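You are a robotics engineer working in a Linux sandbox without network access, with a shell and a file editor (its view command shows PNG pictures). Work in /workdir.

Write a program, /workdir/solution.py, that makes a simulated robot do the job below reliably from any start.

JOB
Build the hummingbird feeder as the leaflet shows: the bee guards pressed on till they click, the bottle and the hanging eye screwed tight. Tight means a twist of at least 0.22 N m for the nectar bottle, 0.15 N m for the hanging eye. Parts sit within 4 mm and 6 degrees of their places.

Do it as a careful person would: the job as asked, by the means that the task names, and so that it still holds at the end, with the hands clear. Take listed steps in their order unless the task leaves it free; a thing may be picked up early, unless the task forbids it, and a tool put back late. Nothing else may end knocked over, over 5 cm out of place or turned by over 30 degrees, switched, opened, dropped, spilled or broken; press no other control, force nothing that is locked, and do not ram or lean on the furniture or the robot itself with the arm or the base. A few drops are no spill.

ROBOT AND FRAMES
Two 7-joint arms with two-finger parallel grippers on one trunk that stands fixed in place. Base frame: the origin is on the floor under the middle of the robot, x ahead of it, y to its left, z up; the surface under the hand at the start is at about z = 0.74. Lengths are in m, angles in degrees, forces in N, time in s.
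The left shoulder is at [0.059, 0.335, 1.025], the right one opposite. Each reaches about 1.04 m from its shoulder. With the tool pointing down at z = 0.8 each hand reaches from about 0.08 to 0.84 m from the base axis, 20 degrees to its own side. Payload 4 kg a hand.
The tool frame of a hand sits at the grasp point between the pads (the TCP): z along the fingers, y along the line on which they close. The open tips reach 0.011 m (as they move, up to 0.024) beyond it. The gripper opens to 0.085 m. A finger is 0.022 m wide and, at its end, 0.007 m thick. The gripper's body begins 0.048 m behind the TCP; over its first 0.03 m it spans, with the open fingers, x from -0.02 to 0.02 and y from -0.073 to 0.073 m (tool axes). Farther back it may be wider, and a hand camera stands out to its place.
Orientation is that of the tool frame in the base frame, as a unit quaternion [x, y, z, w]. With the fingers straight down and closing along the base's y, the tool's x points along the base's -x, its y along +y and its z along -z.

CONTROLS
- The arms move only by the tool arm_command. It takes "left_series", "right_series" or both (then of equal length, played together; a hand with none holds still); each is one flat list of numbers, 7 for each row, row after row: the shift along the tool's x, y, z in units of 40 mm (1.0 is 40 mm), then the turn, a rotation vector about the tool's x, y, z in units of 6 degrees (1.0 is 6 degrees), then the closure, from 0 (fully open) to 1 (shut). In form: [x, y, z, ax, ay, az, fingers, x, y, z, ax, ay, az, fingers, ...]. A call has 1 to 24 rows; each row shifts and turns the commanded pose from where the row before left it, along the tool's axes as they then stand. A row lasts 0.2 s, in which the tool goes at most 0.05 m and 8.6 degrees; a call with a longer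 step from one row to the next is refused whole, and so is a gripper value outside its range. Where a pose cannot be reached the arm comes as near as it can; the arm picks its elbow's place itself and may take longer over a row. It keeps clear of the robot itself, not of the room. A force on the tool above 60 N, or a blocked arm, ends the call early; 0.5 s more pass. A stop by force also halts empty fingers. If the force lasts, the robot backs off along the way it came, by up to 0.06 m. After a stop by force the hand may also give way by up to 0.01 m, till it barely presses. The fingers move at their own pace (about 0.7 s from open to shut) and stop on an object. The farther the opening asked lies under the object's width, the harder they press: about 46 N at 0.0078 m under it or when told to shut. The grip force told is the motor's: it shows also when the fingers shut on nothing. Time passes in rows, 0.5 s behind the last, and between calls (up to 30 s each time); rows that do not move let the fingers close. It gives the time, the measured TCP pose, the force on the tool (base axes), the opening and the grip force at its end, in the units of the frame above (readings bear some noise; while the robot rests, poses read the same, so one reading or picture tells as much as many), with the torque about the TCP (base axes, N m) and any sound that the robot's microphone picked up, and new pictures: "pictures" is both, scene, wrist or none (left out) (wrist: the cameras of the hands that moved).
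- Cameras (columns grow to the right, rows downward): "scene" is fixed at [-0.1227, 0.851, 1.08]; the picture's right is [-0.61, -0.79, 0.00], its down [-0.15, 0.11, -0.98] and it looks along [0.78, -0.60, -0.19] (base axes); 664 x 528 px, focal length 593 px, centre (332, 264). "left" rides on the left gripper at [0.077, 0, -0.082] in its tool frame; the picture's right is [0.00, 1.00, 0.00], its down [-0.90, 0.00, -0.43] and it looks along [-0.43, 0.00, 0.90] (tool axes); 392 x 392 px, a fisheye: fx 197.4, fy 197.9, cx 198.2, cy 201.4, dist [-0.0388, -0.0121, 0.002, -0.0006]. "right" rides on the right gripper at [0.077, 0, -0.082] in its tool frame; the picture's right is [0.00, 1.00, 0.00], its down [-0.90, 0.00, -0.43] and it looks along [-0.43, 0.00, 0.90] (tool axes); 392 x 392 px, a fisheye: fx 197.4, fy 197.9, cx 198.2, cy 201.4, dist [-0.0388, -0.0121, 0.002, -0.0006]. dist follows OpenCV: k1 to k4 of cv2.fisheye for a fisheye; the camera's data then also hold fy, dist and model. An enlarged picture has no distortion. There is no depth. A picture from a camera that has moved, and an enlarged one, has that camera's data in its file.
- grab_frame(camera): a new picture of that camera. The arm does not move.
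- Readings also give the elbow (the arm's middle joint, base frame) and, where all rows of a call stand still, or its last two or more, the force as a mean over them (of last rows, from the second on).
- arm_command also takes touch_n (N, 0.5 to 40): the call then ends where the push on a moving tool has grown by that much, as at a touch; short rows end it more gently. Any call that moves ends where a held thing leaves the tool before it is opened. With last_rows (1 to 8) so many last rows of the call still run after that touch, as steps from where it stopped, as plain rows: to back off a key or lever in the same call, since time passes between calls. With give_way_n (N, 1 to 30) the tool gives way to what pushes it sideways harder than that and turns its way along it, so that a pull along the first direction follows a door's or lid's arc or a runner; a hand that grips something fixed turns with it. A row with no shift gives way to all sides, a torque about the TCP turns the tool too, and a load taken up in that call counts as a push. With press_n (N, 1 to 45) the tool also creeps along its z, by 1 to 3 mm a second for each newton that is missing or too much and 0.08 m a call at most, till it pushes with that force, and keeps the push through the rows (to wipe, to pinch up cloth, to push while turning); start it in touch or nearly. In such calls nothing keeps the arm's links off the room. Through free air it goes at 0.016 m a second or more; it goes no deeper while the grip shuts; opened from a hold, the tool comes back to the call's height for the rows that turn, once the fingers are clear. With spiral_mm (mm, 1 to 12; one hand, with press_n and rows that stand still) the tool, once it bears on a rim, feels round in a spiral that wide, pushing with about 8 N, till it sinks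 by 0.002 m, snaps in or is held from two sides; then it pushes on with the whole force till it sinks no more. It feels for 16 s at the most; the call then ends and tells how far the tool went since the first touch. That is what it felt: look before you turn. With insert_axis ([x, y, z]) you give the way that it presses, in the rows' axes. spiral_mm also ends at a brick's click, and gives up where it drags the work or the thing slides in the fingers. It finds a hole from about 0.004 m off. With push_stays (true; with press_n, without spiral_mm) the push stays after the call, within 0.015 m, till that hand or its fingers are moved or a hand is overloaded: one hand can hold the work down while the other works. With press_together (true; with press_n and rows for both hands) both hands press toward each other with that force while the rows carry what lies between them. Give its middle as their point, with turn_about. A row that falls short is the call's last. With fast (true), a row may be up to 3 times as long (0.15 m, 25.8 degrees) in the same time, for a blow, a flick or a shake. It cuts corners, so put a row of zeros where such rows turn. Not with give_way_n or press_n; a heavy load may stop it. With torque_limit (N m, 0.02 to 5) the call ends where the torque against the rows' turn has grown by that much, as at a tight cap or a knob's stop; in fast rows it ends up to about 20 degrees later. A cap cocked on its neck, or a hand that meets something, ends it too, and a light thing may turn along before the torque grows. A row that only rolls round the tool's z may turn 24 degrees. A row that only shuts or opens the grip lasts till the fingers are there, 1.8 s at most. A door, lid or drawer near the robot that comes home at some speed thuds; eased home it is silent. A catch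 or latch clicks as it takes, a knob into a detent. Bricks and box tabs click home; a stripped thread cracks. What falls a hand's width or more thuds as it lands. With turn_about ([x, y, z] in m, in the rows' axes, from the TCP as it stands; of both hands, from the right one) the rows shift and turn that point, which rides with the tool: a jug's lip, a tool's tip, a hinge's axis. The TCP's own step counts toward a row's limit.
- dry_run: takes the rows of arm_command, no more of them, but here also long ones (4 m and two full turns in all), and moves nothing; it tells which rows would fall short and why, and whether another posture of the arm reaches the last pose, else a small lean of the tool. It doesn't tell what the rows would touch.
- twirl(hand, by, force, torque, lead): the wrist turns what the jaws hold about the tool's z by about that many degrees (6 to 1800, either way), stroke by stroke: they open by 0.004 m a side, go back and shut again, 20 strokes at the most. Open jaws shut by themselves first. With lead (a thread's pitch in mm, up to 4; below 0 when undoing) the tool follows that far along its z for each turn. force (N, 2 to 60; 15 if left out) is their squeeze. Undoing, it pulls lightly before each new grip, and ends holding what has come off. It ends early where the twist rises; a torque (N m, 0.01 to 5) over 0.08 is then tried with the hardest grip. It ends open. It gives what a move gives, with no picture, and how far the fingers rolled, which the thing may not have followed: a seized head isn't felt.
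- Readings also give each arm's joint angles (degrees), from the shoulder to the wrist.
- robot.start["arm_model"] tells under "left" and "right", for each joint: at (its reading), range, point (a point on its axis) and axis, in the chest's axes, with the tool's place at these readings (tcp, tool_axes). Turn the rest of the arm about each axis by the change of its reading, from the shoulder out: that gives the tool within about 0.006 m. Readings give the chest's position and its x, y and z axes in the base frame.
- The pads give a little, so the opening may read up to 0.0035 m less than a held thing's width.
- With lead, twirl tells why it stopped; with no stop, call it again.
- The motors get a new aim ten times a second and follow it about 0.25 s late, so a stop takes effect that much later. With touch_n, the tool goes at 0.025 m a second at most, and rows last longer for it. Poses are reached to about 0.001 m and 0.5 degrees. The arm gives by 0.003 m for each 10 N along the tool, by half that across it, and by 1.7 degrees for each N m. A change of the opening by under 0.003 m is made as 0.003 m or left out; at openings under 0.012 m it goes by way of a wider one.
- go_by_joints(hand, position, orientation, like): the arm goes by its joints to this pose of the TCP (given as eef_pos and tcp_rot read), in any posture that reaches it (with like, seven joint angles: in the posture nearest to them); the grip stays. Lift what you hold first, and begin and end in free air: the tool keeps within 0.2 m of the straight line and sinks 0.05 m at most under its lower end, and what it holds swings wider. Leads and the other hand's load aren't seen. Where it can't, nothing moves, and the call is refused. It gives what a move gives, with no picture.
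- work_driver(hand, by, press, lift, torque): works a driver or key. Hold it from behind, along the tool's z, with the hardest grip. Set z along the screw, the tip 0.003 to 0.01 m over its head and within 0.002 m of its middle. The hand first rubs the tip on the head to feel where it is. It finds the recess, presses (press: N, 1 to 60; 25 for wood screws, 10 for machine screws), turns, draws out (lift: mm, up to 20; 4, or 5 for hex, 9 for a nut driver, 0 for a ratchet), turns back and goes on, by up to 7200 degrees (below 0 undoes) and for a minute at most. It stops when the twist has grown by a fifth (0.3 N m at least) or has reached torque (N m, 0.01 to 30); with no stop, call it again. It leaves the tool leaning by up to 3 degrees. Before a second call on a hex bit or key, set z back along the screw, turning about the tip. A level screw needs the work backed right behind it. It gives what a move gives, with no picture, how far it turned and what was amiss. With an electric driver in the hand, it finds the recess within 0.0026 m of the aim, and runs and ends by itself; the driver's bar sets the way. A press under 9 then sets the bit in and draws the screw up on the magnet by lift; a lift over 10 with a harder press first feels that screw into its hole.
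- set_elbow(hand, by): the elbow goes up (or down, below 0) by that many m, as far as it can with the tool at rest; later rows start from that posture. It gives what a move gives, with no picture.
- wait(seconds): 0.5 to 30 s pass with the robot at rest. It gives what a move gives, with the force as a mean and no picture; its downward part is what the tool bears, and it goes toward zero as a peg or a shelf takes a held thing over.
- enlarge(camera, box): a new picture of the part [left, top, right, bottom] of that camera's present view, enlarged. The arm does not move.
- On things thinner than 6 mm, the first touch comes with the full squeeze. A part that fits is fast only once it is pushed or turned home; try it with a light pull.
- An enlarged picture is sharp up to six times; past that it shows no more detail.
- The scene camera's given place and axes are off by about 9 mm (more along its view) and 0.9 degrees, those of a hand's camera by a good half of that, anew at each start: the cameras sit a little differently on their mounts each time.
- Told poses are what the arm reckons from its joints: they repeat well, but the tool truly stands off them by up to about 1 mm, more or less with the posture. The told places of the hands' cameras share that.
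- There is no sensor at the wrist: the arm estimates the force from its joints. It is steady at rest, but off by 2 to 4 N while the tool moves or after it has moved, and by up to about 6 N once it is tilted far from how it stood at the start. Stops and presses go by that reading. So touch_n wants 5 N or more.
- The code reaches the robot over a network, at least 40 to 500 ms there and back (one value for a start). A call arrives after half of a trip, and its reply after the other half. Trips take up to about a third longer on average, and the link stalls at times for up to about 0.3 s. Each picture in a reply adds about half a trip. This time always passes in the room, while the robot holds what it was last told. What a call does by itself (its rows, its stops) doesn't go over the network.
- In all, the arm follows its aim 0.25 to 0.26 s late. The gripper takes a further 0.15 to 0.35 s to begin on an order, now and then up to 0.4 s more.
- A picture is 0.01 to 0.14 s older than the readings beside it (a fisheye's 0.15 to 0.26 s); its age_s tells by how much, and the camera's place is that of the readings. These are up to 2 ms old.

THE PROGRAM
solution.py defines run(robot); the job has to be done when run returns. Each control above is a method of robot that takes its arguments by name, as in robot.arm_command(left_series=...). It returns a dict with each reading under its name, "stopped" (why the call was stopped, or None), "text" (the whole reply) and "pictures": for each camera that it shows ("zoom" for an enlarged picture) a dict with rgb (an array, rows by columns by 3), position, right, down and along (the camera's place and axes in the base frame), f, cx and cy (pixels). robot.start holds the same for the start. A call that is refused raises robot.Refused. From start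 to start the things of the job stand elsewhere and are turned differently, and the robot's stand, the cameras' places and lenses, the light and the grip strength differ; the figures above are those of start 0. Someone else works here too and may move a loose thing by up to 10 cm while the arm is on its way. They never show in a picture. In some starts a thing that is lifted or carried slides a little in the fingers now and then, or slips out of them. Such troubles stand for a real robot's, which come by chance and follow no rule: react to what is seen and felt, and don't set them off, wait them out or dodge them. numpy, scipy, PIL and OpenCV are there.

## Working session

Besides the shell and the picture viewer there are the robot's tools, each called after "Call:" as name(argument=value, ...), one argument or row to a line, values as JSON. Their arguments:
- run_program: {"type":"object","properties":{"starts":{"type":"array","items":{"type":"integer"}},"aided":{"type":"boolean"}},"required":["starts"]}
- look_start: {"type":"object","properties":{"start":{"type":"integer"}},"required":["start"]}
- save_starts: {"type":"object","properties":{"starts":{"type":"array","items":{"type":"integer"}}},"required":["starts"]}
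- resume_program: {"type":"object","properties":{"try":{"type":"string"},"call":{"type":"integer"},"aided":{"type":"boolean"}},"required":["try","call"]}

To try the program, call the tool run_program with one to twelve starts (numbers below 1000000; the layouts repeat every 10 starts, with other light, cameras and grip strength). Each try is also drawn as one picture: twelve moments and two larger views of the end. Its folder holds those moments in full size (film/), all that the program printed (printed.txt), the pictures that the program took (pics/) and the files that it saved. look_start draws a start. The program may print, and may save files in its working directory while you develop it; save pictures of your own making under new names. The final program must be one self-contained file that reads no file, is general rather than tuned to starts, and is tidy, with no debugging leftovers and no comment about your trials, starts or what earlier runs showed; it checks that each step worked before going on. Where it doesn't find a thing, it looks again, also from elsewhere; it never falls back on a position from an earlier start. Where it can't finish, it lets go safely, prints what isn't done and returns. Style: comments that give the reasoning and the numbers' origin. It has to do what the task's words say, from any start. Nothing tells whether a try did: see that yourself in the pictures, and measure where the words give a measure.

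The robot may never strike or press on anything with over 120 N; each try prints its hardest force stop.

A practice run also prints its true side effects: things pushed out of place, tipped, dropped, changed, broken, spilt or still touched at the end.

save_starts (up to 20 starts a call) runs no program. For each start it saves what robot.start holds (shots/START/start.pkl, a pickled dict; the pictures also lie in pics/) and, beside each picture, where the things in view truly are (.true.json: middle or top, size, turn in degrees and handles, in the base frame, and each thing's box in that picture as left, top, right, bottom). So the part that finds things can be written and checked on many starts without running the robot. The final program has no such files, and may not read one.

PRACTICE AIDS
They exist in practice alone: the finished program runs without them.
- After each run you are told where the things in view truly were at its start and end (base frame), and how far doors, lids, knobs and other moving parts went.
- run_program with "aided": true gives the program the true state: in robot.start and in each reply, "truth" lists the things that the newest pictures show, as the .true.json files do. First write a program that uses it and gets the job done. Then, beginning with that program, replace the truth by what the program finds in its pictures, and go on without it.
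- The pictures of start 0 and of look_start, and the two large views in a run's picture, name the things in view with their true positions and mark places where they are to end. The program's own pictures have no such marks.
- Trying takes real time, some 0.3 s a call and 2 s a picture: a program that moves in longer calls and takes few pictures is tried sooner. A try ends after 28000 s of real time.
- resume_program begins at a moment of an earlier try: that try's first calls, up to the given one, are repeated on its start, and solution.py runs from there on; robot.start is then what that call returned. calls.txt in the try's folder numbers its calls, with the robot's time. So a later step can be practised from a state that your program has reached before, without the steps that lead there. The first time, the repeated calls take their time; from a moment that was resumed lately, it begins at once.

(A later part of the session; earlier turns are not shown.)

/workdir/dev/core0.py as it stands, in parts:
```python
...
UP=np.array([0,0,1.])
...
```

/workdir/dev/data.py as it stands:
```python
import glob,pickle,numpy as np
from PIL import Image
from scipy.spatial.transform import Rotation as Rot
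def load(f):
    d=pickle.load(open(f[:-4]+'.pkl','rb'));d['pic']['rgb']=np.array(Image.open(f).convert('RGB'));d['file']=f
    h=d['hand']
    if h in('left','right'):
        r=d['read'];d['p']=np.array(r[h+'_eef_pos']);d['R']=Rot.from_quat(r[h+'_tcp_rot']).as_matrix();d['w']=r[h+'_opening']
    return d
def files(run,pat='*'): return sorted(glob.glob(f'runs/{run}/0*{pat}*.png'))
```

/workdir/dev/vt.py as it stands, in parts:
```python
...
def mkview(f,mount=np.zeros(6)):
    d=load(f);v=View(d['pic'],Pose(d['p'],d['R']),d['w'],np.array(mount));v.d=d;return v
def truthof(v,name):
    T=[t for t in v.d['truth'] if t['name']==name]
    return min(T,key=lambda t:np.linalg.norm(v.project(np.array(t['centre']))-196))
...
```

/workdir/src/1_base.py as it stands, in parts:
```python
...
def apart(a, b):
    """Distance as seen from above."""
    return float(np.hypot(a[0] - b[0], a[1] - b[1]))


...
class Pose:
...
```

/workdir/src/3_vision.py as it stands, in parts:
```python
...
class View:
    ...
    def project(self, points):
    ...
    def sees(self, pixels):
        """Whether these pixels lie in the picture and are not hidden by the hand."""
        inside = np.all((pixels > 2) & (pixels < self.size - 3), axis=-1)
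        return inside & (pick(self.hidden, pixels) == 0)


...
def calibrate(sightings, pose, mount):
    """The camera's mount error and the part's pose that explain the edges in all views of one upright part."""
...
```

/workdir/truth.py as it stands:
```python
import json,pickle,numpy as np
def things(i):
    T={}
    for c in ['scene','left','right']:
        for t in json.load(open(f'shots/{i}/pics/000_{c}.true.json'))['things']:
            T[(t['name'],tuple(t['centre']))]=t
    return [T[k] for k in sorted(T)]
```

```bash
cd /workdir && cat > dev/t_cal2.py <<'E'
import sys;sys.path[:0]=['/workdir/dev','/workdir']
from vt import *
M={};M0=pickle.load(open('dev/mounts2.pkl','rb'))
for s in range(40,50):
    for h in('right','left'):
        V=[mkview(f) for f in files(f'011_start{s}','cal')];V=[v for v in V if v.d['hand']==h]
        if len(V)<3: continue
        t=truthof(V[0],'feeder flower');g=Pose(np.array(t['centre'])*FLAT+UP*0.74)
        S=[mkview(f) for f in files(f'011_start{s}','sv_tile')];S=[v for v in S if v.d['hand']==h and v.sees(v.project(g(FLOWER.corners))).all()]
        V=V+S
        F=[fit(v,FLOWER,g,0.018,range(0,72,12)) for v in V]
        m,pose,res=calibrate([f.edges for f in F],F[0].pose,np.zeros(6))
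        for k in range(2):
            F=[fit(v,FLOWER,pose,0.003) for v in V]
            m,pose,res=calibrate([f.edges for f in F],pose,m);M[s,h]=m
        F=[fit(v,FLOWER,pose,0.002) for v in V]
        print(s,h,len(S),(m[:3]*1e3).round(1),m[3:].round(2),'was',(M0[s,h][:3]*1e3).round(1),M0[s,h][3:].round(2),'pos',((pose.p-g.p)*1e3).round(1)[:2],'res %.2f'%res,'dev',[round(apart(f.pose.p,pose.p)*1e3,1) for f in F])
pickle.dump(M,open('dev/mounts3.pkl','wb'))
E
python3 dev/t_cal2.py; sed -i 's/mounts2/mounts3/' dev/t_det.py; python3 dev/t_det.py 40 41 42 43 44 45 46 47 48 49
```

```text
40 right 1 [ -0.4 -10.9   3.8] [ 0.12 -0.13 -0.03] was [-2.5 -9.9  3.1] [0.37 0.55 0.16] pos [-0.5  2.1] res 0.53 dev [0.1, 0.1, 0.1, 0.1, 1.6]
41 right 1 [-3.3  0.   4.8] [-0.64 -0.45 -0.03] was [-2.  -0.6  5.4] [-0.81 -0.88 -0.12] pos [-0.5 -0.7] res 0.65 dev [0.1, 0.1, 0.1, 0.1, 1.2, 1.5]
41 left 3 [ 1.2 -2.6  4.5] [ 0.25 -0.15 -0.49] was [ 4.5 -1.5  6.5] [ 0.68 -1.31 -0.61] pos [-0.2  0.7] res 1.01 dev [0.9, 0.2, 0.1, 0.2, 0.2, 3.4, 2.5, 2.4]
42 right 1 [2.7 3.1 0.9] [-0.21 -0.1   0.48] was [-0.3  3.3 -0.3] [-0.2   0.85  0.63] pos [-0.1 -0.6] res 0.87 dev [0.2, 0.3, 0.1, 0.3, 2.2]
42 left 3 [ 0.4 -0.8  6.9] [-0.41 -0.27  0.37] was [-2.6 -0.2  6. ] [-0.25  0.68  0.51] pos [ 0.1 -0.7] res 0.57 dev [0.1, 0.1, 0.1, 0.1, 0.6, 0.4, 0.5]
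43 right 1 [ 0.4 -7.6  5.5] [-0.46  0.24 -0.89] was [ 0.8 -8.   5.9] [-0.57  0.08 -0.91] pos [1.1 0.7] res 0.57 dev [0.1, 0.1, 0.2, 0.1, 2.7]
43 left 2 [-8.3  0.7  7.3] [0.9  0.29 0.  ] was [-9.5  1.7  7. ] [1.17 0.67 0.16] pos [-0.4 -0.6] res 0.52 dev [0.1, 0.1, 0.2, 0.1, 1.8, 1.6]
44 right 1 [-3.  -0.7  0.5] [-0.76 -0.18 -0.92] was [-3.4 -0.8  0.6] [-0.79 -0.07 -0.94] pos [1.2 0.9] res 0.60 dev [0.2, 0.1, 0.2, 0.1, 3.6]
44 left 2 [2.4 4.3 5.3] [-0.26  0.22 -0.21] was [1.1 5.3 4.9] [-0.01  0.64 -0.03] pos [-0.2  0. ] res 0.52 dev [0.1, 0.1, 0.1, 0.1, 0.9, 1.1]
45 right 1 [-6.2 -0.7  1.8] [ 0.19 -0.12  0.38] was [-2.  -1.8  3.4] [-0.06 -1.45  0.16] pos [ 0.2 -1.4] res 0.76 dev [0.1, 0.5, 0.1, 0.4, 0.1, 0.7]
45 left 2 [ 2.4 -0.6 -3.7] [-0.4   0.08  0.64] was [ 0.8 -1.4 -3.7] [-0.62  0.51  0.59] pos [-0.4  0.9] res 0.86 dev [0.1, 0.2, 0.1, 0.2, 0.3, 2.9, 0.9]
46 right 2 [ 5.5 -2.7 -1.6] [-0.26 -0.35  0.24] was [ 5.  -3.3 -1.3] [-0.41 -0.25  0.2 ] pos [ 1.3 -1.1] res 0.44 dev [0.1, 0.1, 0.2, 0.1, 1.2, 1.3]
46 left 0 [  5.7  -2.2 -12.3] [-0.19  0.54 -0.19] was [  3.8  -1.7 -12.8] [-0.08  1.11 -0.11] pos [0.4 0.1] res 1.35 dev [0.0, 0.1, 0.1, 0.3, 0.3]
47 right 1 [ 2.  -1.1  0.5] [-0.28  0.27 -0.1 ] was [ 2.3 -1.3  0.6] [-0.32  0.2  -0.12] pos [-0.  -0.6] res 0.48 dev [0.1, 0.1, 0.0, 0.1, 0.1, 2.0]
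47 left 1 [-3.1  2.2  1.7] [-0.24 -0.56  0.43] was [-4.2  2.1  1.6] [-0.26 -0.24  0.47] pos [ 0.  -0.5] res 0.56 dev [0.0, 0.1, 0.0, 0.3, 0.1, 0.5]
48 right 1 [-2.7 -1.4  7.1] [-0.32  0.68 -0.15] was [-2.  -2.1  7.3] [-0.51  0.49 -0.22] pos [-0.2  1.1] res 0.74 dev [0.1, 0.2, 0.3, 0.2, 1.2]
49 right 1 [ 3.3 -5.6 -4.9] [-0.42  0.23 -0.43] was [ 3.7 -5.9 -4.7] [-0.47  0.11 -0.46] pos [ 0.9 -0.1] res 0.50 dev [0.0, 0.1, 0.1, 0.1, 0.4, 1.2]
40 11 ['right'] 0.1 0.5 bot9/90,-1 flo4/-0 flo4/-1 flo4/-1 flo4/0 flo5/0 gua4 gua4 gua4 gua5 moa5
41 16 ['left', 'right'] 0.3 2.2 bas4/1 bot5/90,0 eye3/105,3 flo2/0 flo2/0 flo3/0 flo4/0 flo5/-1 gas2 gua2 gua2 gua3 gua4 gua6 moa2 rin4/0
42 17 ['left', 'right'] 0.3 2.2 bas2/-0 bot0/90,-0 eye2/105,1 flo1/-0 flo2/-0 flo2/1 flo4/-0 flo4/-3 flo46/-22 gas1 gua1 gua1 gua3 gua3 gua3 moa3 rin2/-0
43 16 ['left', 'right'] 0.3 1.7 bas4/-0 bot5/90,1 eye2/105,3 flo1/1 flo2/1 flo2/2 flo3/1 flo5/1 gas1 gua1 gua2 gua2 gua3 gua3 moa6 rin2/0
44 16 ['left', 'right'] 0.3 2.1 bas3/-1 bot2/90,0 eye6/105,4 flo1/1 flo3/-0 flo3/1 flo4/1 flo5/0 gas1 gua1 gua2 gua3 gua3 gua5 moa4 rin4/0
45 16 ['left', 'right'] 0.3 2.7 bas1/1 bot2/90,0 eye4/105,-7 flo1/-0 flo1/-2 flo1/1 flo2/1 flo2/2 gas1 gua1 gua1/90,179 gua2 gua2 gua3 moa2 rin2/0
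46 16 ['left', 'right'] 0.3 2.7 bas1/-0 bot1/90,0 eye5/105,3 flo3/-1 flo3/-1 flo3/0 flo3/0 flo4/-0 gas1 gua1 gua2 gua3 gua3 gua4 moa3 rin3/-0
47 16 ['left', 'right'] 0.3 3.1 bas2/0 bot1/90,0 eye2/105,3 flo1/1 flo2/-0 flo2/1 flo4/-0 flo4/2 gas1 gua1 gua1 gua2 gua2 gua3 moa2 rin3/-0
48 13 ['right'] 0.1 0.8 bas3/-4 bot3/90,1 eye1/105,-1 flo1/-1 flo1/-2 flo2/-1 flo2/0 gua0 gua1 gua1 gua1 gua2 moa1
49 13 ['right'] 0.1 0.9 bas4/26 bot4/90,1 eye3/105,3 flo1/1 flo2/-0 flo2/-1 flo2/2 gua0 gua2 gua3 gua3 gua5 moa4
```

```bash
cd /workdir && cat runs/*/log.txt runs/*/printed.txt 2>/dev/null | grep -o "\['.*'\]\|\[\".*\"\]" | sed "s/', '/\n/g; s/\", \"/\n/g; s/', \"/\n/g; s/\", '/\n/g" | sed 's/[-0-9.]\+/N/g; s/^\[.//; s/.\]$//' | sort | uniq -c | sort -rn | cut -c1-420 | head -50
```

```text
    163 stops so far: N, the hardest at N N
     68 stopped in row N (left hand): the force on the tool changed by as much as was asked; the commanded pose now lies on the row's line, as far along as the tool got
     37 left hand out of reach, approached as far as the arm can: row N (row N: joint N at its end (N is at the shoulder); short by N m and N degrees)
     23 left hand out of reach, approached as far as the arm can: row N (row N: the arm would meet the robot's body; short by N m and N degrees)
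     18 text
     18 stopped
     18 pictures
     17 N times; it has an f, cx and cy of its own
     10 left hand out of reach, approached as far as the arm can: row N (row N: joint N, N at its end (N is at the shoulder); short by N m and N degrees)
      7 the left tool went since the first touch: [N, N, 
      7 stopped in row N (left hand): it sank and bears again, or is held from two sides; the commanded pose is now the measured one
      7 right hand out of reach, approached as far as the arm can: row N (row N: joint N at its end (N is at the shoulder); short by N m and N degrees)
      5 truth
      5 stopped in row N (left hand): the torque grew by the amount asked; the commanded pose is now the measured one
      5 stopped in row N (left hand): the held thing left the tool; the commanded pose is now the measured one
      4 the left tool went since the first touch: [N, N, N]
      4 strokes: N
      4 stopped in row N (left hand): the arm was blocked (arm near the robot's body); the commanded pose is now the measured one
      4 right hand out of reach, approached as far as the arm can: row N (row N: joint N, N at its end (N is at the shoulder); short by N m and N degrees)
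      4 heard: snap
      4 fingers rolled: N
      2 left hand out of reach, approached as far as the arm can: row N (row N: the arm would meet the other arm; short by N m and N degrees)
      2 heard: thud
      1 taken
      1 stopped: the jaws are shut, and hold nothing
      1 stopped in row N (left hand): the force on the tool passed its limit at N N (the readings are from after the stop); the commanded pose is now the measured one
      1 start
      1 right hand out of reach, approached as far as the arm can: row N (row N: joint N, N, N at its end (N is at the shoulder); short by N m and N degrees)
      1 heard: thud, thud
      1 Refused
```

```bash
cd /workdir && grep -h "lower\|sank\|push \|top press\|spiral" runs/011_start44/log.txt runs/011_start46/log.txt | cut -c1-330 | head -70; ls runs; cat runs/011_start44/calls.txt | head -20
```

```text
[135.9] lower l p=[0.6669,0.2011,0.7758] e=[0.0,0.0,0.0] [0.0,0.0,0.0] F=[0.9,0.0,2.9] T=[0.14,0.14,0.02] w=0.0076 gf=38.8 q7=50.4 stopped in row 2 (left hand): the force on the tool changed by as much as was asked; the commanded pose now lies on the row's line, as far along as the tool got ["stopped in row 2 (left hand): the fo
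[152.5] lower l p=[0.7555,0.2282,0.8139] e=[1.5,0.1,0.9] [0.1,-0.0,-0.2] F=[0.5,0.5,3.4] T=[0.04,0.15,0.09] w=0.0104 gf=12.4 q7=-5.0  
[158.0] hover flower l p=[0.5361,0.2486,0.803] e=[1.1,0.6,0.3] [0.1,-0.1,0.1] F=[0.9,-0.1,2.4] T=[-0.01,0.08,-0.09] w=0.0451 gf=0.1 q7=20.3  
  true {'name': 'feeder flower', 'centre': [0.69, 0.253, 0.808], 'size': [0.032, 0.03, 0.014], 'yaw': -115.0, 'tilt': 0, 'foot_top_z': [0.801, 0.815]} {'name': 'feeder base', 'centre': [0.756, 0.242, 0.767], 'size': [0.148, 0.148, 0.054], 'yaw': 43.0, 'tilt': 0, 'foot_top_z': [0.74, 0.794]}
[167.0] lower l p=[0.7102,0.2503,0.8018] e=[1.2,0.2,0.1] [0.4,0.2,0.0] F=[-0.3,0.0,1.9] T=[-0.08,-0.05,-0.07] w=0.03 gf=17.3 q7=4.7  
{'name': 'feeder flower', 'centre': [0.709, 0.25, 0.777], 'size': [0.032, 0.03, 0.014], 'yaw': -115.0, 'tilt': 0, 'foot_top_z': [0.77, 0.784]}
[174.2] hover flower l p=[0.6052,0.0642,0.8043] e=[1.2,1.3,-0.7] [0.2,0.0,-0.1] F=[-0.4,1.1,0.8] T=[0.09,0.15,-0.4] w=0.0445 gf=0.0 q7=28.7  
  true {'name': 'feeder flower', 'centre': [0.712, 0.207, 0.809], 'size': [0.032, 0.03, 0.014], 'yaw': 169.0, 'tilt': 2, 'foot_top_z': [0.801, 0.816]} {'name': 'feeder base', 'centre': [0.755, 0.242, 0.767], 'size': [0.148, 0.148, 0.054], 'yaw': 43.0, 'tilt': 0, 'foot_top_z': [0.74, 0.794]}
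[183.3] lower l p=[0.7259,0.2024,0.8033] e=[0.9,0.1,-0.7] [0.4,-0.1,-0.2] F=[0.3,0.5,1.8] T=[0.04,0.16,-0.03] w=0.0305 gf=17.6 q7=15.0  
{'name': 'feeder flower', 'centre': [0.732, 0.201, 0.777], 'size': [0.032, 0.03, 0.014], 'yaw': 168.0, 'tilt': 0, 'foot_top_z': [0.77, 0.784]}
[190.3] hover flower l p=[0.5141,-0.114,0.8027] e=[-0.6,0.4,-2.3] [0.1,0.1,-0.0] F=[0.1,1.2,1.7] T=[0.08,0.09,-0.33] w=0.0445 gf=0.1 q7=1.1  
  true {'name': 'feeder flower', 'centre': [0.727, 0.289, 0.812], 'size': [0.032, 0.03, 0.014], 'yaw': -76.0, 'tilt': 2, 'foot_top_z': [0.804, 0.819]} {'name': 'feeder base', 'centre': [0.754, 0.242, 0.767], 'size': [0.148, 0.148, 0.054], 'yaw': 43.0, 'tilt': 0, 'foot_top_z': [0.74, 0.794]}
[200.9] lower l p=[0.745,0.2873,0.8036] e=[1.3,0.0,-0.4] [0.3,0.2,-0.1] F=[-0.3,0.8,2.6] T=[0.07,0.14,-0.17] w=0.03 gf=18.1 q7=14.1  
{'name': 'feeder flower', 'centre': [0.748, 0.287, 0.777], 'size': [0.032, 0.03, 0.014], 'yaw': -73.0, 'tilt': 0, 'foot_top_z': [0.77, 0.784]}
[214.5] lower l p=[0.708,0.25,0.8129] e=[0.0,0.0,0.0] [0.0,0.0,0.0] F=[0.8,1.0,2.5] T=[-0.13,0.03,-0.09] w=0.0151 gf=39.0 q7=7.6 stopped in row 5 (left hand): the force on the tool changed by as much as was asked; the commanded pose now lies on the row's line, as far along as the tool got ["stopped in row 5 (left hand): the forc
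  sank 0.0116
[215.3] push l p=[0.7088,0.2501,0.8127] e=[0.8,0.1,3.8] [-0.1,-0.1,-0.0] F=[-1.4,1.4,7.8] T=[-0.16,0.01,-0.11] w=0.0151 gf=39.4 q7=7.6  
[216.2] push l p=[0.7089,0.2501,0.8126] e=[0.9,0.1,7.7] [-0.1,-0.1,-0.0] F=[-4.0,1.6,13.2] T=[-0.14,0.09,-0.11] w=0.0151 gf=38.8 q7=7.6  
[217.1] push l p=[0.7093,0.2501,0.8126] e=[1.3,0.0,11.7] [-0.1,-0.1,-0.0] F=[-6.0,2.0,18.4] T=[-0.15,0.18,-0.1] w=0.0151 gf=39.2 q7=7.6  
[218.0] push l p=[0.7095,0.2502,0.8125] e=[1.5,0.1,15.6] [-0.1,-0.4,-0.0] F=[-6.7,1.2,23.4] T=[-0.08,0.21,-0.1] w=0.0151 gf=38.5 q7=7.7  
[218.8] push l p=[0.7102,0.2502,0.8112] e=[2.2,0.1,18.3] [-0.2,-0.6,-0.0] F=[-8.6,1.4,27.4] T=[-0.06,0.16,-0.05] w=0.0151 gf=38.3 q7=7.7  ['heard: snap']
  sank 0.0133
[226.2] top press l p=[0.7119,0.2502,0.8231] e=[0.0,0.0,0.0] [0.0,0.0,0.0] F=[-1.0,0.9,4.8] T=[-0.09,0.16,-0.08] w=0.0 gf=28.9 q7=6.9 stopped in row 9 (left hand): the force on the tool changed by as much as was asked; the commanded pose now lies on the row's line, as far along as the tool got ["stopped in row 9 (left hand): the
[238.9] lower l p=[0.7275,0.2026,0.8196] e=[0.0,0.0,0.0] [0.0,0.0,0.0] F=[-1.1,0.6,1.3] T=[0.05,-0.04,-0.21] w=0.0157 gf=39.3 q7=15.9 stopped in row 3 (left hand): the force on the tool changed by as much as was asked; the commanded pose now lies on the row's line, as far along as the tool got ["stopped in row 3 (left hand): the
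  sank 0.0071
[256.6] spiral l p=[0.731,0.2042,0.8136] e=[0.0,0.0,0.0] [0.0,0.0,0.0] F=[-3.5,3.9,7.9] T=[0.11,-0.1,-0.29] w=0.0157 gf=38.9 q7=16.3  ['the left tool went since the first touch: [0.0033, 0.0011, 0.0]']
  sank 0.0131
[273.3] lower l p=[0.7485,0.2883,0.82] e=[0.0,0.0,0.0] [0.0,0.0,0.0] F=[-0.5,0.3,1.2] T=[-0.01,-0.02,-0.19] w=0.0151 gf=38.8 q7=10.6 stopped in row 3 (left hand): the force on the tool changed by as much as was asked; the commanded pose now lies on the row's line, as far along as the tool got ["stopped in row 3 (left hand): the 
  sank 0.0068
[280.9] spiral l p=[0.7476,0.2834,0.8148] e=[0.0,0.0,0.0] [0.0,0.0,0.0] F=[-0.7,0.9,0.5] T=[-0.04,-0.3,-0.19] w=0.0151 gf=38.7 q7=10.0 stopped in row 1 (left hand): it sank and bears again, or is held from two sides; the commanded pose is now the measured one ['the left tool went since the first touch: [-0.0016, -0.0052, -0.0051
  sank 0.012
[289.3] top press l p=[0.7414,0.2764,0.8097] e=[2.6,-2.0,20.0] [-0.3,-0.6,-0.1] F=[-8.5,-0.3,24.9] T=[0.04,0.06,-0.25] w=0.0 gf=28.9 q7=12.1  
[121.8] lower l p=[0.6224,0.0498,0.7746] e=[0.0,0.0,0.0] [0.0,0.0,0.0] F=[-1.4,1.0,2.7] T=[-0.26,-0.1,0.11] w=0.0076 gf=40.4 q7=-12.9 stopped in row 2 (left hand): the force on the tool changed by as much as was asked; the commanded pose now lies on the row's line, as far along as the tool got ["stopped in row 2 (left hand): the
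[136.8] lower l p=[0.672,0.1187,0.8139] e=[0.0,-0.4,0.9] [0.2,0.2,-0.1] F=[-1.5,1.2,3.7] T=[-0.01,-0.2,0.09] w=0.0104 gf=18.4 q7=-29.9  
[143.1] hover flower l p=[0.5305,-0.2089,0.8037] e=[0.1,-0.4,-0.5] [0.2,0.2,0.1] F=[-1.5,0.0,0.5] T=[0.01,-0.19,0.06] w=0.0448 gf=0.1 q7=-20.2  
  true {'name': 'feeder flower', 'centre': [0.621, 0.178, 0.808], 'size': [0.032, 0.03, 0.014], 'yaw': -160.0, 'tilt': 0, 'foot_top_z': [0.801, 0.815]} {'name': 'feeder base', 'centre': [0.672, 0.137, 0.767], 'size': [0.148, 0.148, 0.054], 'yaw': 6.0, 'tilt': 0, 'foot_top_z': [0.74, 0.794]}
[153.2] lower l p=[0.639,0.1711,0.8036] e=[-0.2,-0.1,0.4] [0.2,0.3,0.1] F=[-1.1,1.5,1.6] T=[-0.15,-0.13,0.08] w=0.0304 gf=18.6 q7=-20.0  
{'name': 'feeder flower', 'centre': [0.642, 0.171, 0.777], 'size': [0.032, 0.03, 0.014], 'yaw': -159.0, 'tilt': 0, 'foot_top_z': [0.77, 0.784]}
[159.9] hover flower l p=[0.5467,-0.3086,0.804] e=[-0.6,-1.0,-0.8] [-0.0,0.1,0.1] F=[-0.9,0.3,0.7] T=[0.1,-0.06,-0.03] w=0.0444 gf=0.1 q7=-46.0  
  true {'name': 'feeder flower', 'centre': [0.609, 0.124, 0.809], 'size': [0.032, 0.03, 0.014], 'yaw': 123.0, 'tilt': 1, 'foot_top_z': [0.801, 0.816]} {'name': 'feeder base', 'centre': [0.672, 0.136, 0.767], 'size': [0.148, 0.148, 0.054], 'yaw': 6.0, 'tilt': 0, 'foot_top_z': [0.74, 0.794]}
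[170.5] lower l p=[0.6223,0.1199,0.803] e=[-0.8,-1.2,-0.8] [0.4,0.4,0.2] F=[-0.4,2.7,1.4] T=[-0.1,0.07,-0.11] w=0.0304 gf=18.9 q7=-52.3  
{'name': 'feeder flower', 'centre': [0.629, 0.117, 0.777], 'size': [0.032, 0.03, 0.014], 'yaw': 120.0, 'tilt': 0, 'foot_top_z': [0.77, 0.784]}
[177.2] hover flower l p=[0.7605,-0.166,0.8021] e=[-0.6,0.1,-2.1] [0.2,0.1,-0.0] F=[-1.0,0.7,-0.1] T=[0.09,-0.17,0.05] w=0.0444 gf=0.0 q7=-26.1  
  true {'name': 'feeder flower', 'centre': [0.672, 0.18, 0.809], 'size': [0.032, 0.03, 0.014], 'yaw': -91.0, 'tilt': 0, 'foot_top_z': [0.801, 0.816]} {'name': 'feeder base', 'centre': [0.671, 0.136, 0.767], 'size': [0.148, 0.148, 0.054], 'yaw': 6.0, 'tilt': 0, 'foot_top_z': [0.74, 0.794]}
[189.7] lower l p=[0.685,0.179,0.8189] e=[0.0,0.0,0.0] [0.0,0.0,0.0] F=[-1.8,0.2,-0.2] T=[0.31,-0.24,-0.12] w=0.0308 gf=17.7 q7=-57.5 stopped in row 1 (left hand): the force on the tool changed by as much as was asked; the commanded pose now lies on the row's line, as far along as the tool got ["stopped in row 1 (left hand): the
[208.4] spiral l p=[0.6853,0.1822,0.7959] e=[0.0,0.0,0.0] [0.0,0.0,0.0] F=[-4.0,-0.3,9.3] T=[0.16,-0.1,0.0] w=0.0304 gf=16.5 q7=-49.9  ['the left tool went since the first touch: [0.0001, 0.0041, -0.0013]']
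{'name': 'feeder flower', 'centre': [0.694, 0.178, 0.777], 'size': [0.032, 0.03, 0.014], 'yaw': -88.0, 'tilt': 0, 'foot_top_z': [0.77, 0.784]}
[224.8] lower l p=[0.6393,0.1722,0.8184] e=[0.0,0.0,0.0] [0.0,0.0,0.0] F=[-2.8,1.5,0.3] T=[-0.19,-0.44,0.06] w=0.0153 gf=39.2 q7=-18.0 stopped in row 3 (left hand): the force on the tool changed by as much as was asked; the commanded pose now lies on the row's line, as far along as the tool got ["stopped in row 3 (left hand): th
  sank 0.0065
[225.7] push l p=[0.6394,0.1722,0.8184] e=[0.1,-0.0,4.0] [-0.0,-0.1,-0.0] F=[-4.7,2.2,6.0] T=[-0.19,-0.36,0.04] w=0.0153 gf=40.0 q7=-18.0  
[226.6] push l p=[0.6395,0.1722,0.8183] e=[0.3,-0.1,7.9] [-0.0,-0.1,-0.0] F=[-7.1,3.1,12.1] T=[-0.17,-0.32,0.07] w=0.0153 gf=39.2 q7=-18.0  
[227.5] push l p=[0.6396,0.1721,0.8183] e=[0.4,-0.2,11.9] [-0.0,-0.2,-0.0] F=[-9.2,3.8,18.1] T=[-0.16,-0.24,0.03] w=0.0153 gf=39.3 q7=-18.0  
[228.4] push l p=[0.6417,0.1716,0.818] e=[2.6,-0.7,15.6] [-0.2,-0.7,0.1] F=[-7.5,3.6,23.0] T=[-0.24,-0.27,0.06] w=0.0153 gf=39.8 q7=-18.1  
[229.2] push l p=[0.6423,0.1715,0.8103] e=[3.2,-0.9,11.9] [-0.2,-0.7,0.1] F=[-4.5,2.3,17.0] T=[-0.14,-0.24,0.14] w=0.0153 gf=39.4 q7=-18.2  
[230.2] push l p=[0.6422,0.1715,0.8092] e=[3.2,-0.9,14.8] [-0.2,-0.8,-0.0] F=[-4.4,2.3,21.0] T=[-0.12,-0.22,0.15] w=0.0153 gf=39.9 q7=-18.3  
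[231.1] push l p=[0.6423,0.1713,0.8083] e=[3.3,-1.1,17.9] [-0.2,-0.9,0.1] F=[-6.5,3.1,26.3] T=[-0.13,-0.14,0.14] w=0.0153 gf=39.5 q7=-18.3  
[231.9] push l p=[0.6425,0.1712,0.8082] e=[3.6,-1.3,21.8] [-0.2,-0.9,-0.0] F=[-8.9,3.9,32.6] T=[-0.09,-0.08,0.13] w=0.0153 gf=39.8 q7=-18.3  
[232.9] push l p=[0.6428,0.1711,0.8081] e=[3.9,-1.4,25.7] [-0.2,-0.9,-0.0] F=[-11.3,3.8,38.8] T=[-0.07,0.01,0.12] w=0.0153 gf=39.7 q7=-18.1  
  sank 0.0168
[240.6] top press l p=[0.6113,0.1882,0.7885] e=[0.7,1.1,0.8] [-0.1,0.1,0.2] F=[-1.6,0.4,0.2] T=[-0.01,-0.35,0.03] w=0.0 gf=32.1 q7=-19.7  
[254.1] lower l p=[0.6269,0.1204,0.8159] e=[0.0,0.0,0.0] [0.0,0.0,0.0] F=[-1.4,1.3,1.9] T=[0.1,-0.07,0.03] w=0.0155 gf=40.0 q7=-39.8 stopped in row 5 (left hand): the force on the tool changed by as much as was asked; the commanded pose now lies on the row's line, as far along as the tool got ["stopped in row 5 (left hand): the 
  sank 0.0108
[271.4] spiral l p=[0.6304,0.1228,0.8156] e=[0.0,0.0,0.0] [0.0,0.0,0.0] F=[-3.2,3.7,7.2] T=[0.1,-0.27,0.01] w=0.0155 gf=39.2 q7=-37.9  ['the left tool went since the first touch: [0.0035, 0.0025, -0.0001]']
  sank 0.0111
[286.7] lower l p=[0.7006,0.1763,0.8206] e=[0.0,0.0,0.0] [0.0,0.0,0.0] F=[-1.2,1.4,0.7] T=[-0.09,-0.17,-0.05] w=0.0153 gf=39.6 q7=-7.8 stopped in row 3 (left hand): the force on the tool changed by as much as was asked; the commanded pose now lies on the row's line, as far along as the tool got ["stopped in row 3 (left hand): th
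  sank 0.0059
[291.2] spiral l p=[0.7019,0.1776,0.8123] e=[0.0,0.0,0.0] [0.0,0.0,0.0] F=[-1.6,2.4,0.9] T=[-0.25,-0.2,-0.03] w=0.0153 gf=39.5 q7=-7.7 stopped in row 1 (left hand): it sank and bears again, or is held from two sides; the commanded pose is now the measured one ['the left tool went since the first touch: [0.0007, 0.0016, -0.0082]'
  sank 0.0142
[299.0] top press l p=[0.7039,0.1772,0.8241] e=[0.0,0.0,0.0] [0.0,0.0,0.0] F=[-2.2,2.1,3.6] T=[-0.18,-0.1,-0.03] w=0.0 gf=29.6 q7=-7.2 stopped in row 9 (left hand): the force on the tool changed by as much as was asked; the commanded pose now lies on the row's line, as far along as the tool got ['heard: snap', "stopped in row 9 
002_start6
003_start0
004_start2
004_start3
004_start7
004_start8
005_start0
005_start1
005_start7
005_start9
006_start0
006_start10
006_start20
007_start0
007_start10
007_start20
007_start30
008_start0
008_start10
008_start20
008_start30
009_start0
009_start10
009_start20
009_start30
010_start0
010_start10
010_start20
010_start30
011_start40
011_start41
011_start42
011_start43
011_start44
011_start45
011_start46
011_start47
011_start48
011_start49
1 9.5 s go_by_joints
2 9.6 s grab_frame
3 10.1 s enlarge
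4 10.5 s enlarge
5 10.9 s enlarge
6 11.3 s enlarge
7 13.4 s arm_command
8 13.6 s enlarge
9 16.9 s arm_command
10 17.1 s enlarge
11 20.1 s arm_command
12 20.3 s enlarge
13 23.4 s arm_command
14 23.8 s enlarge
15 29.5 s arm_command
16 35.4 s arm_command
17 36.2 s arm_command
18 37.1 s arm_command
19 40.6 s arm_command
20 40.8 s enlarge
```

```bash
cd /workdir && cat mont.py; ls runs/010_start20 runs/010_start10 runs/009_start20 | grep png | tr '\n' ' '; python3 mont.py 5 runs/011_start44/*flower_before.png runs/011_start44/*guard_before.png runs/011_start44/*gasket_held.png runs/011_start44/*gasket_over.png runs/011_start44/*ring_over.png runs/011_start44/*ring_held.png 2>&1 | tail -1
```

```text
import sys
from PIL import Image, ImageDraw
def mont(files,out,cols=3,size=None,label=True):
    ims=[Image.open(f).convert('RGB') for f in files]
    if size: ims=[i.resize((int(size),int(size*i.height/i.width)),Image.LANCZOS) for i in ims]
    w=max(i.width for i in ims);h=max(i.height for i in ims)
    rows=(len(ims)+cols-1)//cols
    W=Image.new('RGB',(w*min(cols,len(ims)),h*rows))
    d=ImageDraw.Draw(W)
    for k,i in enumerate(ims):
        W.paste(i,(w*(k%cols),h*(k//cols)))
        if label: d.text((w*(k%cols)+3,h*(k//cols)+3),files[k].split('/')[-1],fill=(0,255,255))
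    W.save(out)
if __name__=='__main__':
    mont(sys.argv[4:],sys.argv[1],int(sys.argv[2]),int(sys.argv[3]) or None)
001_all.png 002_gasket_hover.png 003_gasket_held.png 004_gasket_over.png 005_gasket_on.png 006_all.png 007_nectar bottle_hover.png 008_nectar bottle_grip.png 009_bottle_held.png 010_bottle_upright.png 011_scene.png 012_bottle_stands.png 013_all.png 014_bottle_top.png 015_bottle_grip.png 016_bottle_over.png 017_scene.png 018_scene.png 019_scene.png 020_scene.png 021_scene.png 022_ramp.png 023_ramp.png 024_ramp.png 025_ramp.png 026_ramp.png 027_ramp.png 028_ramp.png 029_ramp.png 030_scene.png 031_all.png 032_ant moat_hover.png 033_ant moat_grip.png 034_moat_held.png 035_moat_over.png 036_moat_low.png 037_moat_on.png 038_all.png 039_eye_look.png 040_eye_hover.png 041_eye_grip.png 042_scene.png 043_eye_upright.png 044_scene.png 045_eye_stands.png 046_all.png 047_all.png 048_hanging eye_hover.png 049_hanging eye_grip.png 050_eye_held.png 051_eye_over.png 052_eye_low.png 053_scene.png 054_scene.png 055_ramp.png 056_ramp.png 057_ramp.png 058_ramp.png 059_ramp.png 060_ramp.png 061_ramp.png 062_ramp.png 063_scene.png film.png 001_all.png 002_gasket_hover.png 003_gasket_held.png 004_gasket_over.png 005_gasket_on.png 006_all.png 007_nectar bottle_hover.png 008_nectar bottle_grip.png 009_bottle_held.png 010_bottle_upright.png 011_scene.png 012_bottle_stands.png 013_all.png 014_feeder flower_hover.png 015_feeder flower_grip.png 016_flower_held.png 017_flower_over.png 018_flower_low.png 019_flower_on.png 020_all.png 021_bee guard_hover.png 022_bee guard_grip.png 023_guard_over.png 024_guard_low.png 025_guard_pushed.png 026_guard_on.png 027_all.png 028_bottle_grip.png 029_bottle_over.png 030_scene.png 031_hold_pre.png 032_hold.png 033_scene.png 034_scene.png 035_scene.png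 036_ramp.png 037_scene.png film.png 001_all.png 002_gasket_hover.png 003_gasket_held.png 004_gasket_over.png 005_gasket_on.png 006_all.png 007_nectar bottle_hover.png 008_nectar bottle_grip.png 009_bottle_held.png 010_bottle_upright.png 011_scene.png 012_bottle_stands.png 013_all.png 014_feeder flower_hover.png 015_feeder flower_grip.png 016_flower_held.png 017_flower_over.png 018_flower_low.png 019_flower_on.png 020_all.png 021_bee guard_hover.png 022_bee guard_grip.png 023_guard_over.png 024_guard_low.png 025_guard_pushed.png 026_guard_on.png 027_all.png 028_eye_look.png 029_eye_hover.png 030_eye_grip.png 031_scene.png 032_eye_upright.png 033_scene.png 034_eye_stands.png 035_all.png 036_bottle_top.png 037_bottle_grip.png 038_bottle_over.png 039_scene.png 040_hold_pre.png 041_hold.png 042_scene.png 043_scene.png 044_scene.png 045_ramp.png 046_scene.png 047_all.png 048_ant moat_hover.png 049_ant moat_grip.png 050_moat_held.png 051_moat_over.png 052_moat_low.png 053_moat_on.png 054_all.png 055_all.png 056_hanging eye_hover.png 057_hanging eye_grip.png 058_eye_held.png 059_eye_over.png 060_eye_low.png 061_hold_pre.png 062_hold.png 063_scene.png 064_ramp.png film.png ValueError: invalid literal for int() with base 10: 'runs/011_start44/054_flower_before.png'
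```

```bash
cd /workdir && A=runs/011_start44; B=runs/009_start20; python3 mont.py /tmp/m1.png 5 392 $A/*flower_before.png $A/*guard_before.png $A/*gasket_held.png $A/*gasket_over.png $A/*ring_over.png $A/*ring_held.png $B/*bottle_upright.png $B/*bottle_top.png $B/*bottle_grip.png $B/*bottle_over.png $B/*moat_held.png $B/*moat_over.png $B/*eye_upright.png $B/*eye_hover.png $B/*eye_held.png $B/*eye_over.png $B/*moat_on.png $B/*eye_low.png $B/*047_all.png $B/*eye_stands.png
```

```text
(no output)
```

View /tmp/m1.png

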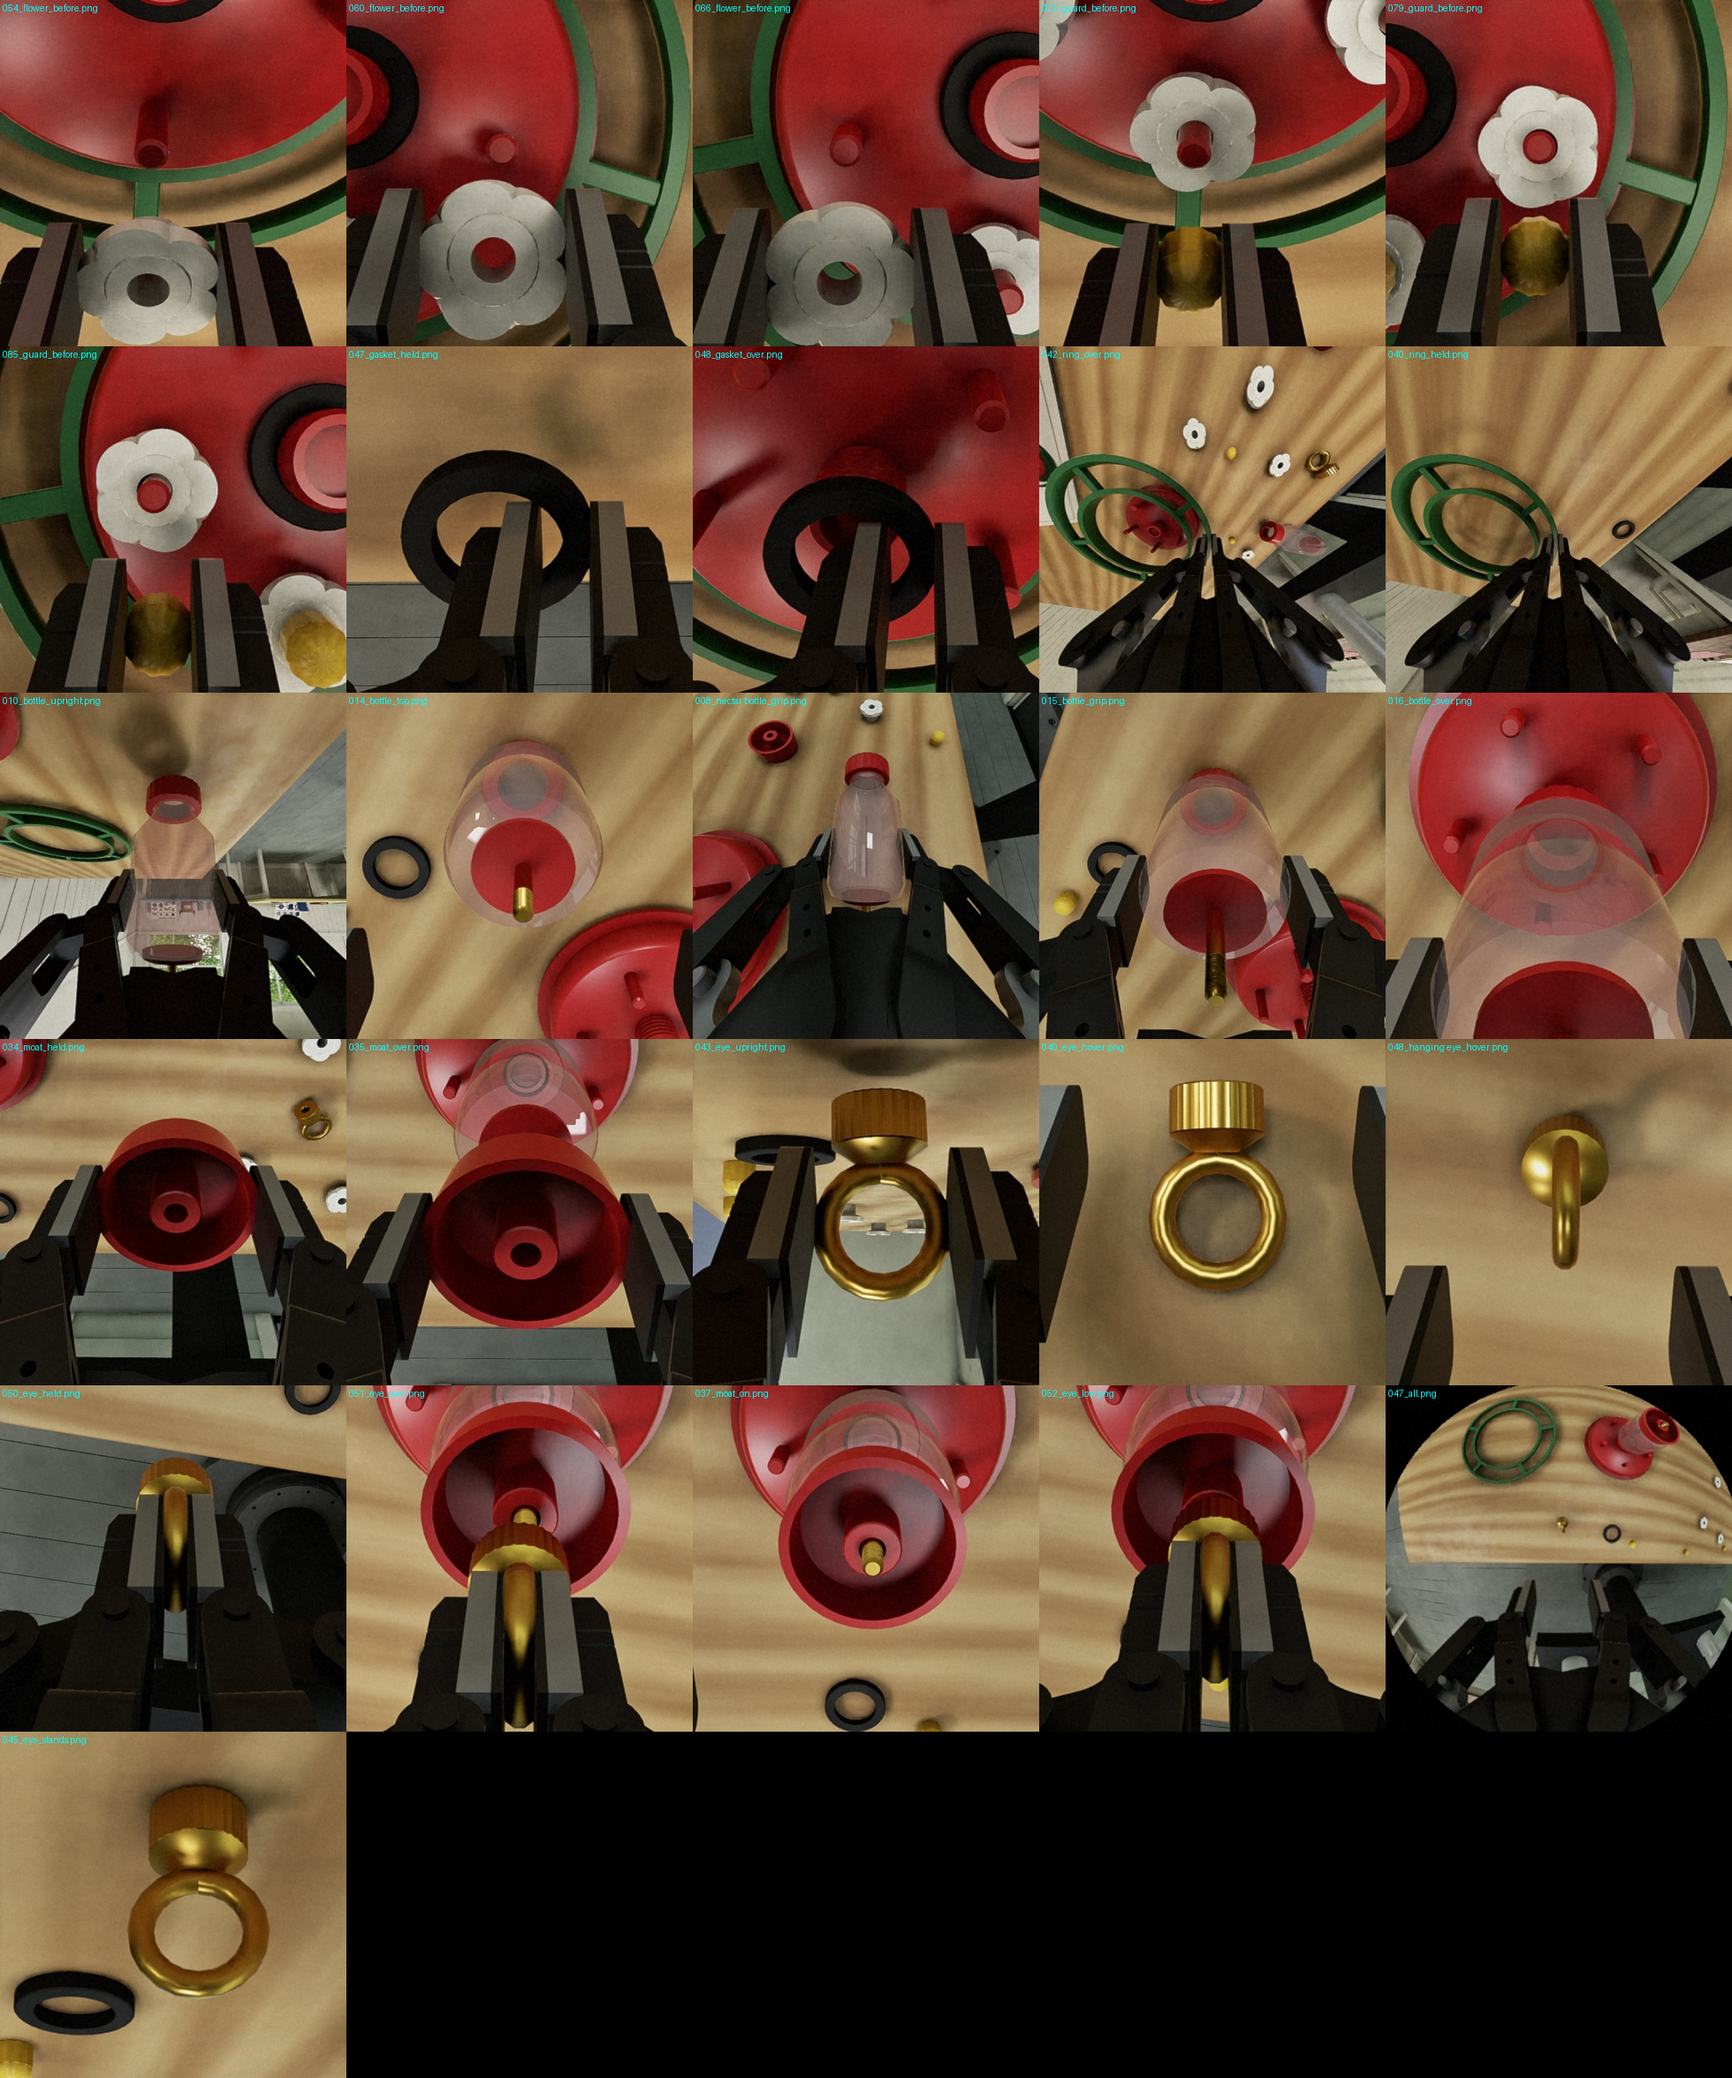

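```bash
cd /workdir && for s in 41 44 46; do echo == $s; grep -h "model" runs/011_start$s/log.txt | awk 'NR%3==0' | cut -c1-150; done; grep -h -B1 "model" runs/010_start10/log.txt | grep -A1 "upright\|hold" | cut -c1-200
```

```text
== 41
    model [ 0.58 -0.   57.27 -7.07] true [-5.8, 46.4, -8.1, 76.6, 7.0, 57.4, 2.8]
    model [ 0.5   0.   19.88 -0.  ] true [45.6, 52.8, 60.6, 96.9, -74.6, 46.1, 56.8]
    model [  0.5  -11.29  20.39  19.04] true [1.0, 41.6, -13.3, 94.6, 12.8, 20.3, -0.8]
    model [  0.7   -0.    78.98 -84.24] true [17.2, 62.6, -3.5, 39.2, 3.2, 78.2, -85.0]
    model [ 0.7   0.   57.69  0.  ] true [15.4, 63.6, -24.8, 35.3, 25.6, 59.3, -8.3]
    model [ 0.43 -0.   16.93  0.  ] true [-4.9, 30.2, -19.2, 109.2, 29.6, 19.0, -26.1]
    model [ 0.55 -0.   52.55 18.92] true [-0.1, 47.6, -33.4, 84.3, 29.0, 56.7, -2.6]
    model [  0.6   -0.    56.75 -14.79] true [22.0, 54.6, -25.6, 71.1, 24.1, 59.5, -30.6]
    model [   0.37  180.      4.16 -180.  ] true [8.6, 32.0, 4.2, 122.2, 32.7, -4.8, -32.9]
    model [ 0.65 -0.   40.53  0.  ] true [1.7, 62.8, -24.6, 56.1, 30.5, 43.4, -16.0]
    model [   0.37  180.      3.93 -180.  ] true [8.7, 32.4, 3.7, 121.2, 35.4, -3.4, -35.1]
    model [ 0.45  0.   21.45  0.  ] true [-3.6, 29.2, -16.5, 105.1, 21.3, 23.2, -18.4]
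== 44
    model [ 0.53  0.   50.85 -7.77] true [6.8, 41.9, -16.8, 88.5, 14.2, 51.8, -2.9]
    model [ 0.49  0.   18.69 -0.  ] true [-22.6, 89.8, -83.8, 139.1, -47.0, -86.4, -94.1]
    model [  0.32 -93.03   6.47 107.1 ] true [-19.4, 25.5, -16.4, 131.5, 8.3, -0.2, 7.9]
    model [  0.5    0.    48.4  -83.93] true [17.1, 36.2, 13.2, 96.3, -10.5, 48.4, -74.2]
    model [ 0.34  0.   12.5  -0.  ] true [26.0, 14.6, 4.7, 128.1, -7.9, 12.6, 8.8]
    model [ 0.56  0.   30.45 -0.  ] true [12.8, 41.6, 10.0, 83.1, -13.3, 31.4, 10.9]
    model [ 0.63  0.   64.89 52.54] true [10.0, 53.5, -4.3, 61.9, 3.9, 64.7, 50.7]
    model [ 0.49  0.   42.14 15.64] true [12.7, 40.2, 4.8, 97.8, -4.6, 42.1, 20.3]
    model [ 0.51  0.   12.64 -0.  ] true [13.9, 43.6, 5.4, 94.0, -16.0, 12.9, 15.2]
    model [ 0.55  0.   50.15 -0.  ] true [18.5, 46.9, 13.5, 83.8, -12.5, 50.9, 10.1]
    model [ 0.51  0.   12.67  0.  ] true [13.9, 43.6, 5.5, 94.5, -18.0, 12.6, 16.6]
    model [ 0.57  0.   34.51 -0.  ] true [12.3, 41.5, 10.2, 79.1, -12.3, 35.6, 9.5]
== 46
    model [ 0.51  0.   48.68 -8.06] true [-4.5, 39.9, -17.0, 92.5, 14.5, 49.7, -3.2]
    model [ 0.58 -0.   30.2   0.  ] true [-7.5, 66.1, -64.9, 75.2, -102.4, -55.2, 134.8]
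    model [ 0.44  0.   64.91 -9.55] true [-89.1, 39.9, -96.7, 106.7, -140.1, -81.2, 143.4]
    model [ 0.74  0.   99.41 -5.5 ] true [54.0, 80.1, -27.8, 2.1, 27.7, 98.0, -6.0]
    model [ 0.4   0.    8.58 -0.  ] true [13.0, 33.4, -23.6, 115.3, 58.3, 15.0, -54.1]
    model [ 0.5  -0.   23.84  0.  ] true [2.7, 37.9, -23.2, 95.5, 32.3, 26.9, -26.3]
    model [ 0.64  0.   66.5   3.12] true [13.8, 57.9, -30.8, 59.6, 27.7, 68.8, -12.0]
    model [ 0.67  1.39 58.29 -7.2 ] true [39.8, 64.3, -27.3, 49.7, 29.7, 61.1, -20.2]
    model [   0.42 -180.      3.59  180.  ] true [24.4, 36.9, 5.5, 112.9, 46.5, -4.0, -47.5]
    model [ 0.68  0.   69.75 -0.  ] true [33.2, 68.8, -32.7, 41.6, 31.8, 74.3, -13.3]
    model [0.44 0.   3.67 0.  ] true [15.0, 37.5, -7.0, 109.0, 42.7, 5.2, -40.4]
    model [ 0.51 -0.   27.62  0.  ] true [10.5, 34.9, -9.9, 93.3, 12.3, 27.7, -9.7]
[43.6] upright l p=[0.5706,0.3563,0.8413] e=[0.6,-0.2,0.3] [0.1,-0.2,0.1] F=[-4.2,-0.5,3.0] T=[-0.22,-0.32,-0.41] w=0.058 gf=27.2 q7=43.6  
    model [ 0.55 44.38 70.56 43.31] true [21.0, 51.3, 0.7, 85.0, 44.4, 69.8, 43.6]
--
hold model 0.474513052192942 -169.5199180045854 44.84422624754403 175.22617400320414
```

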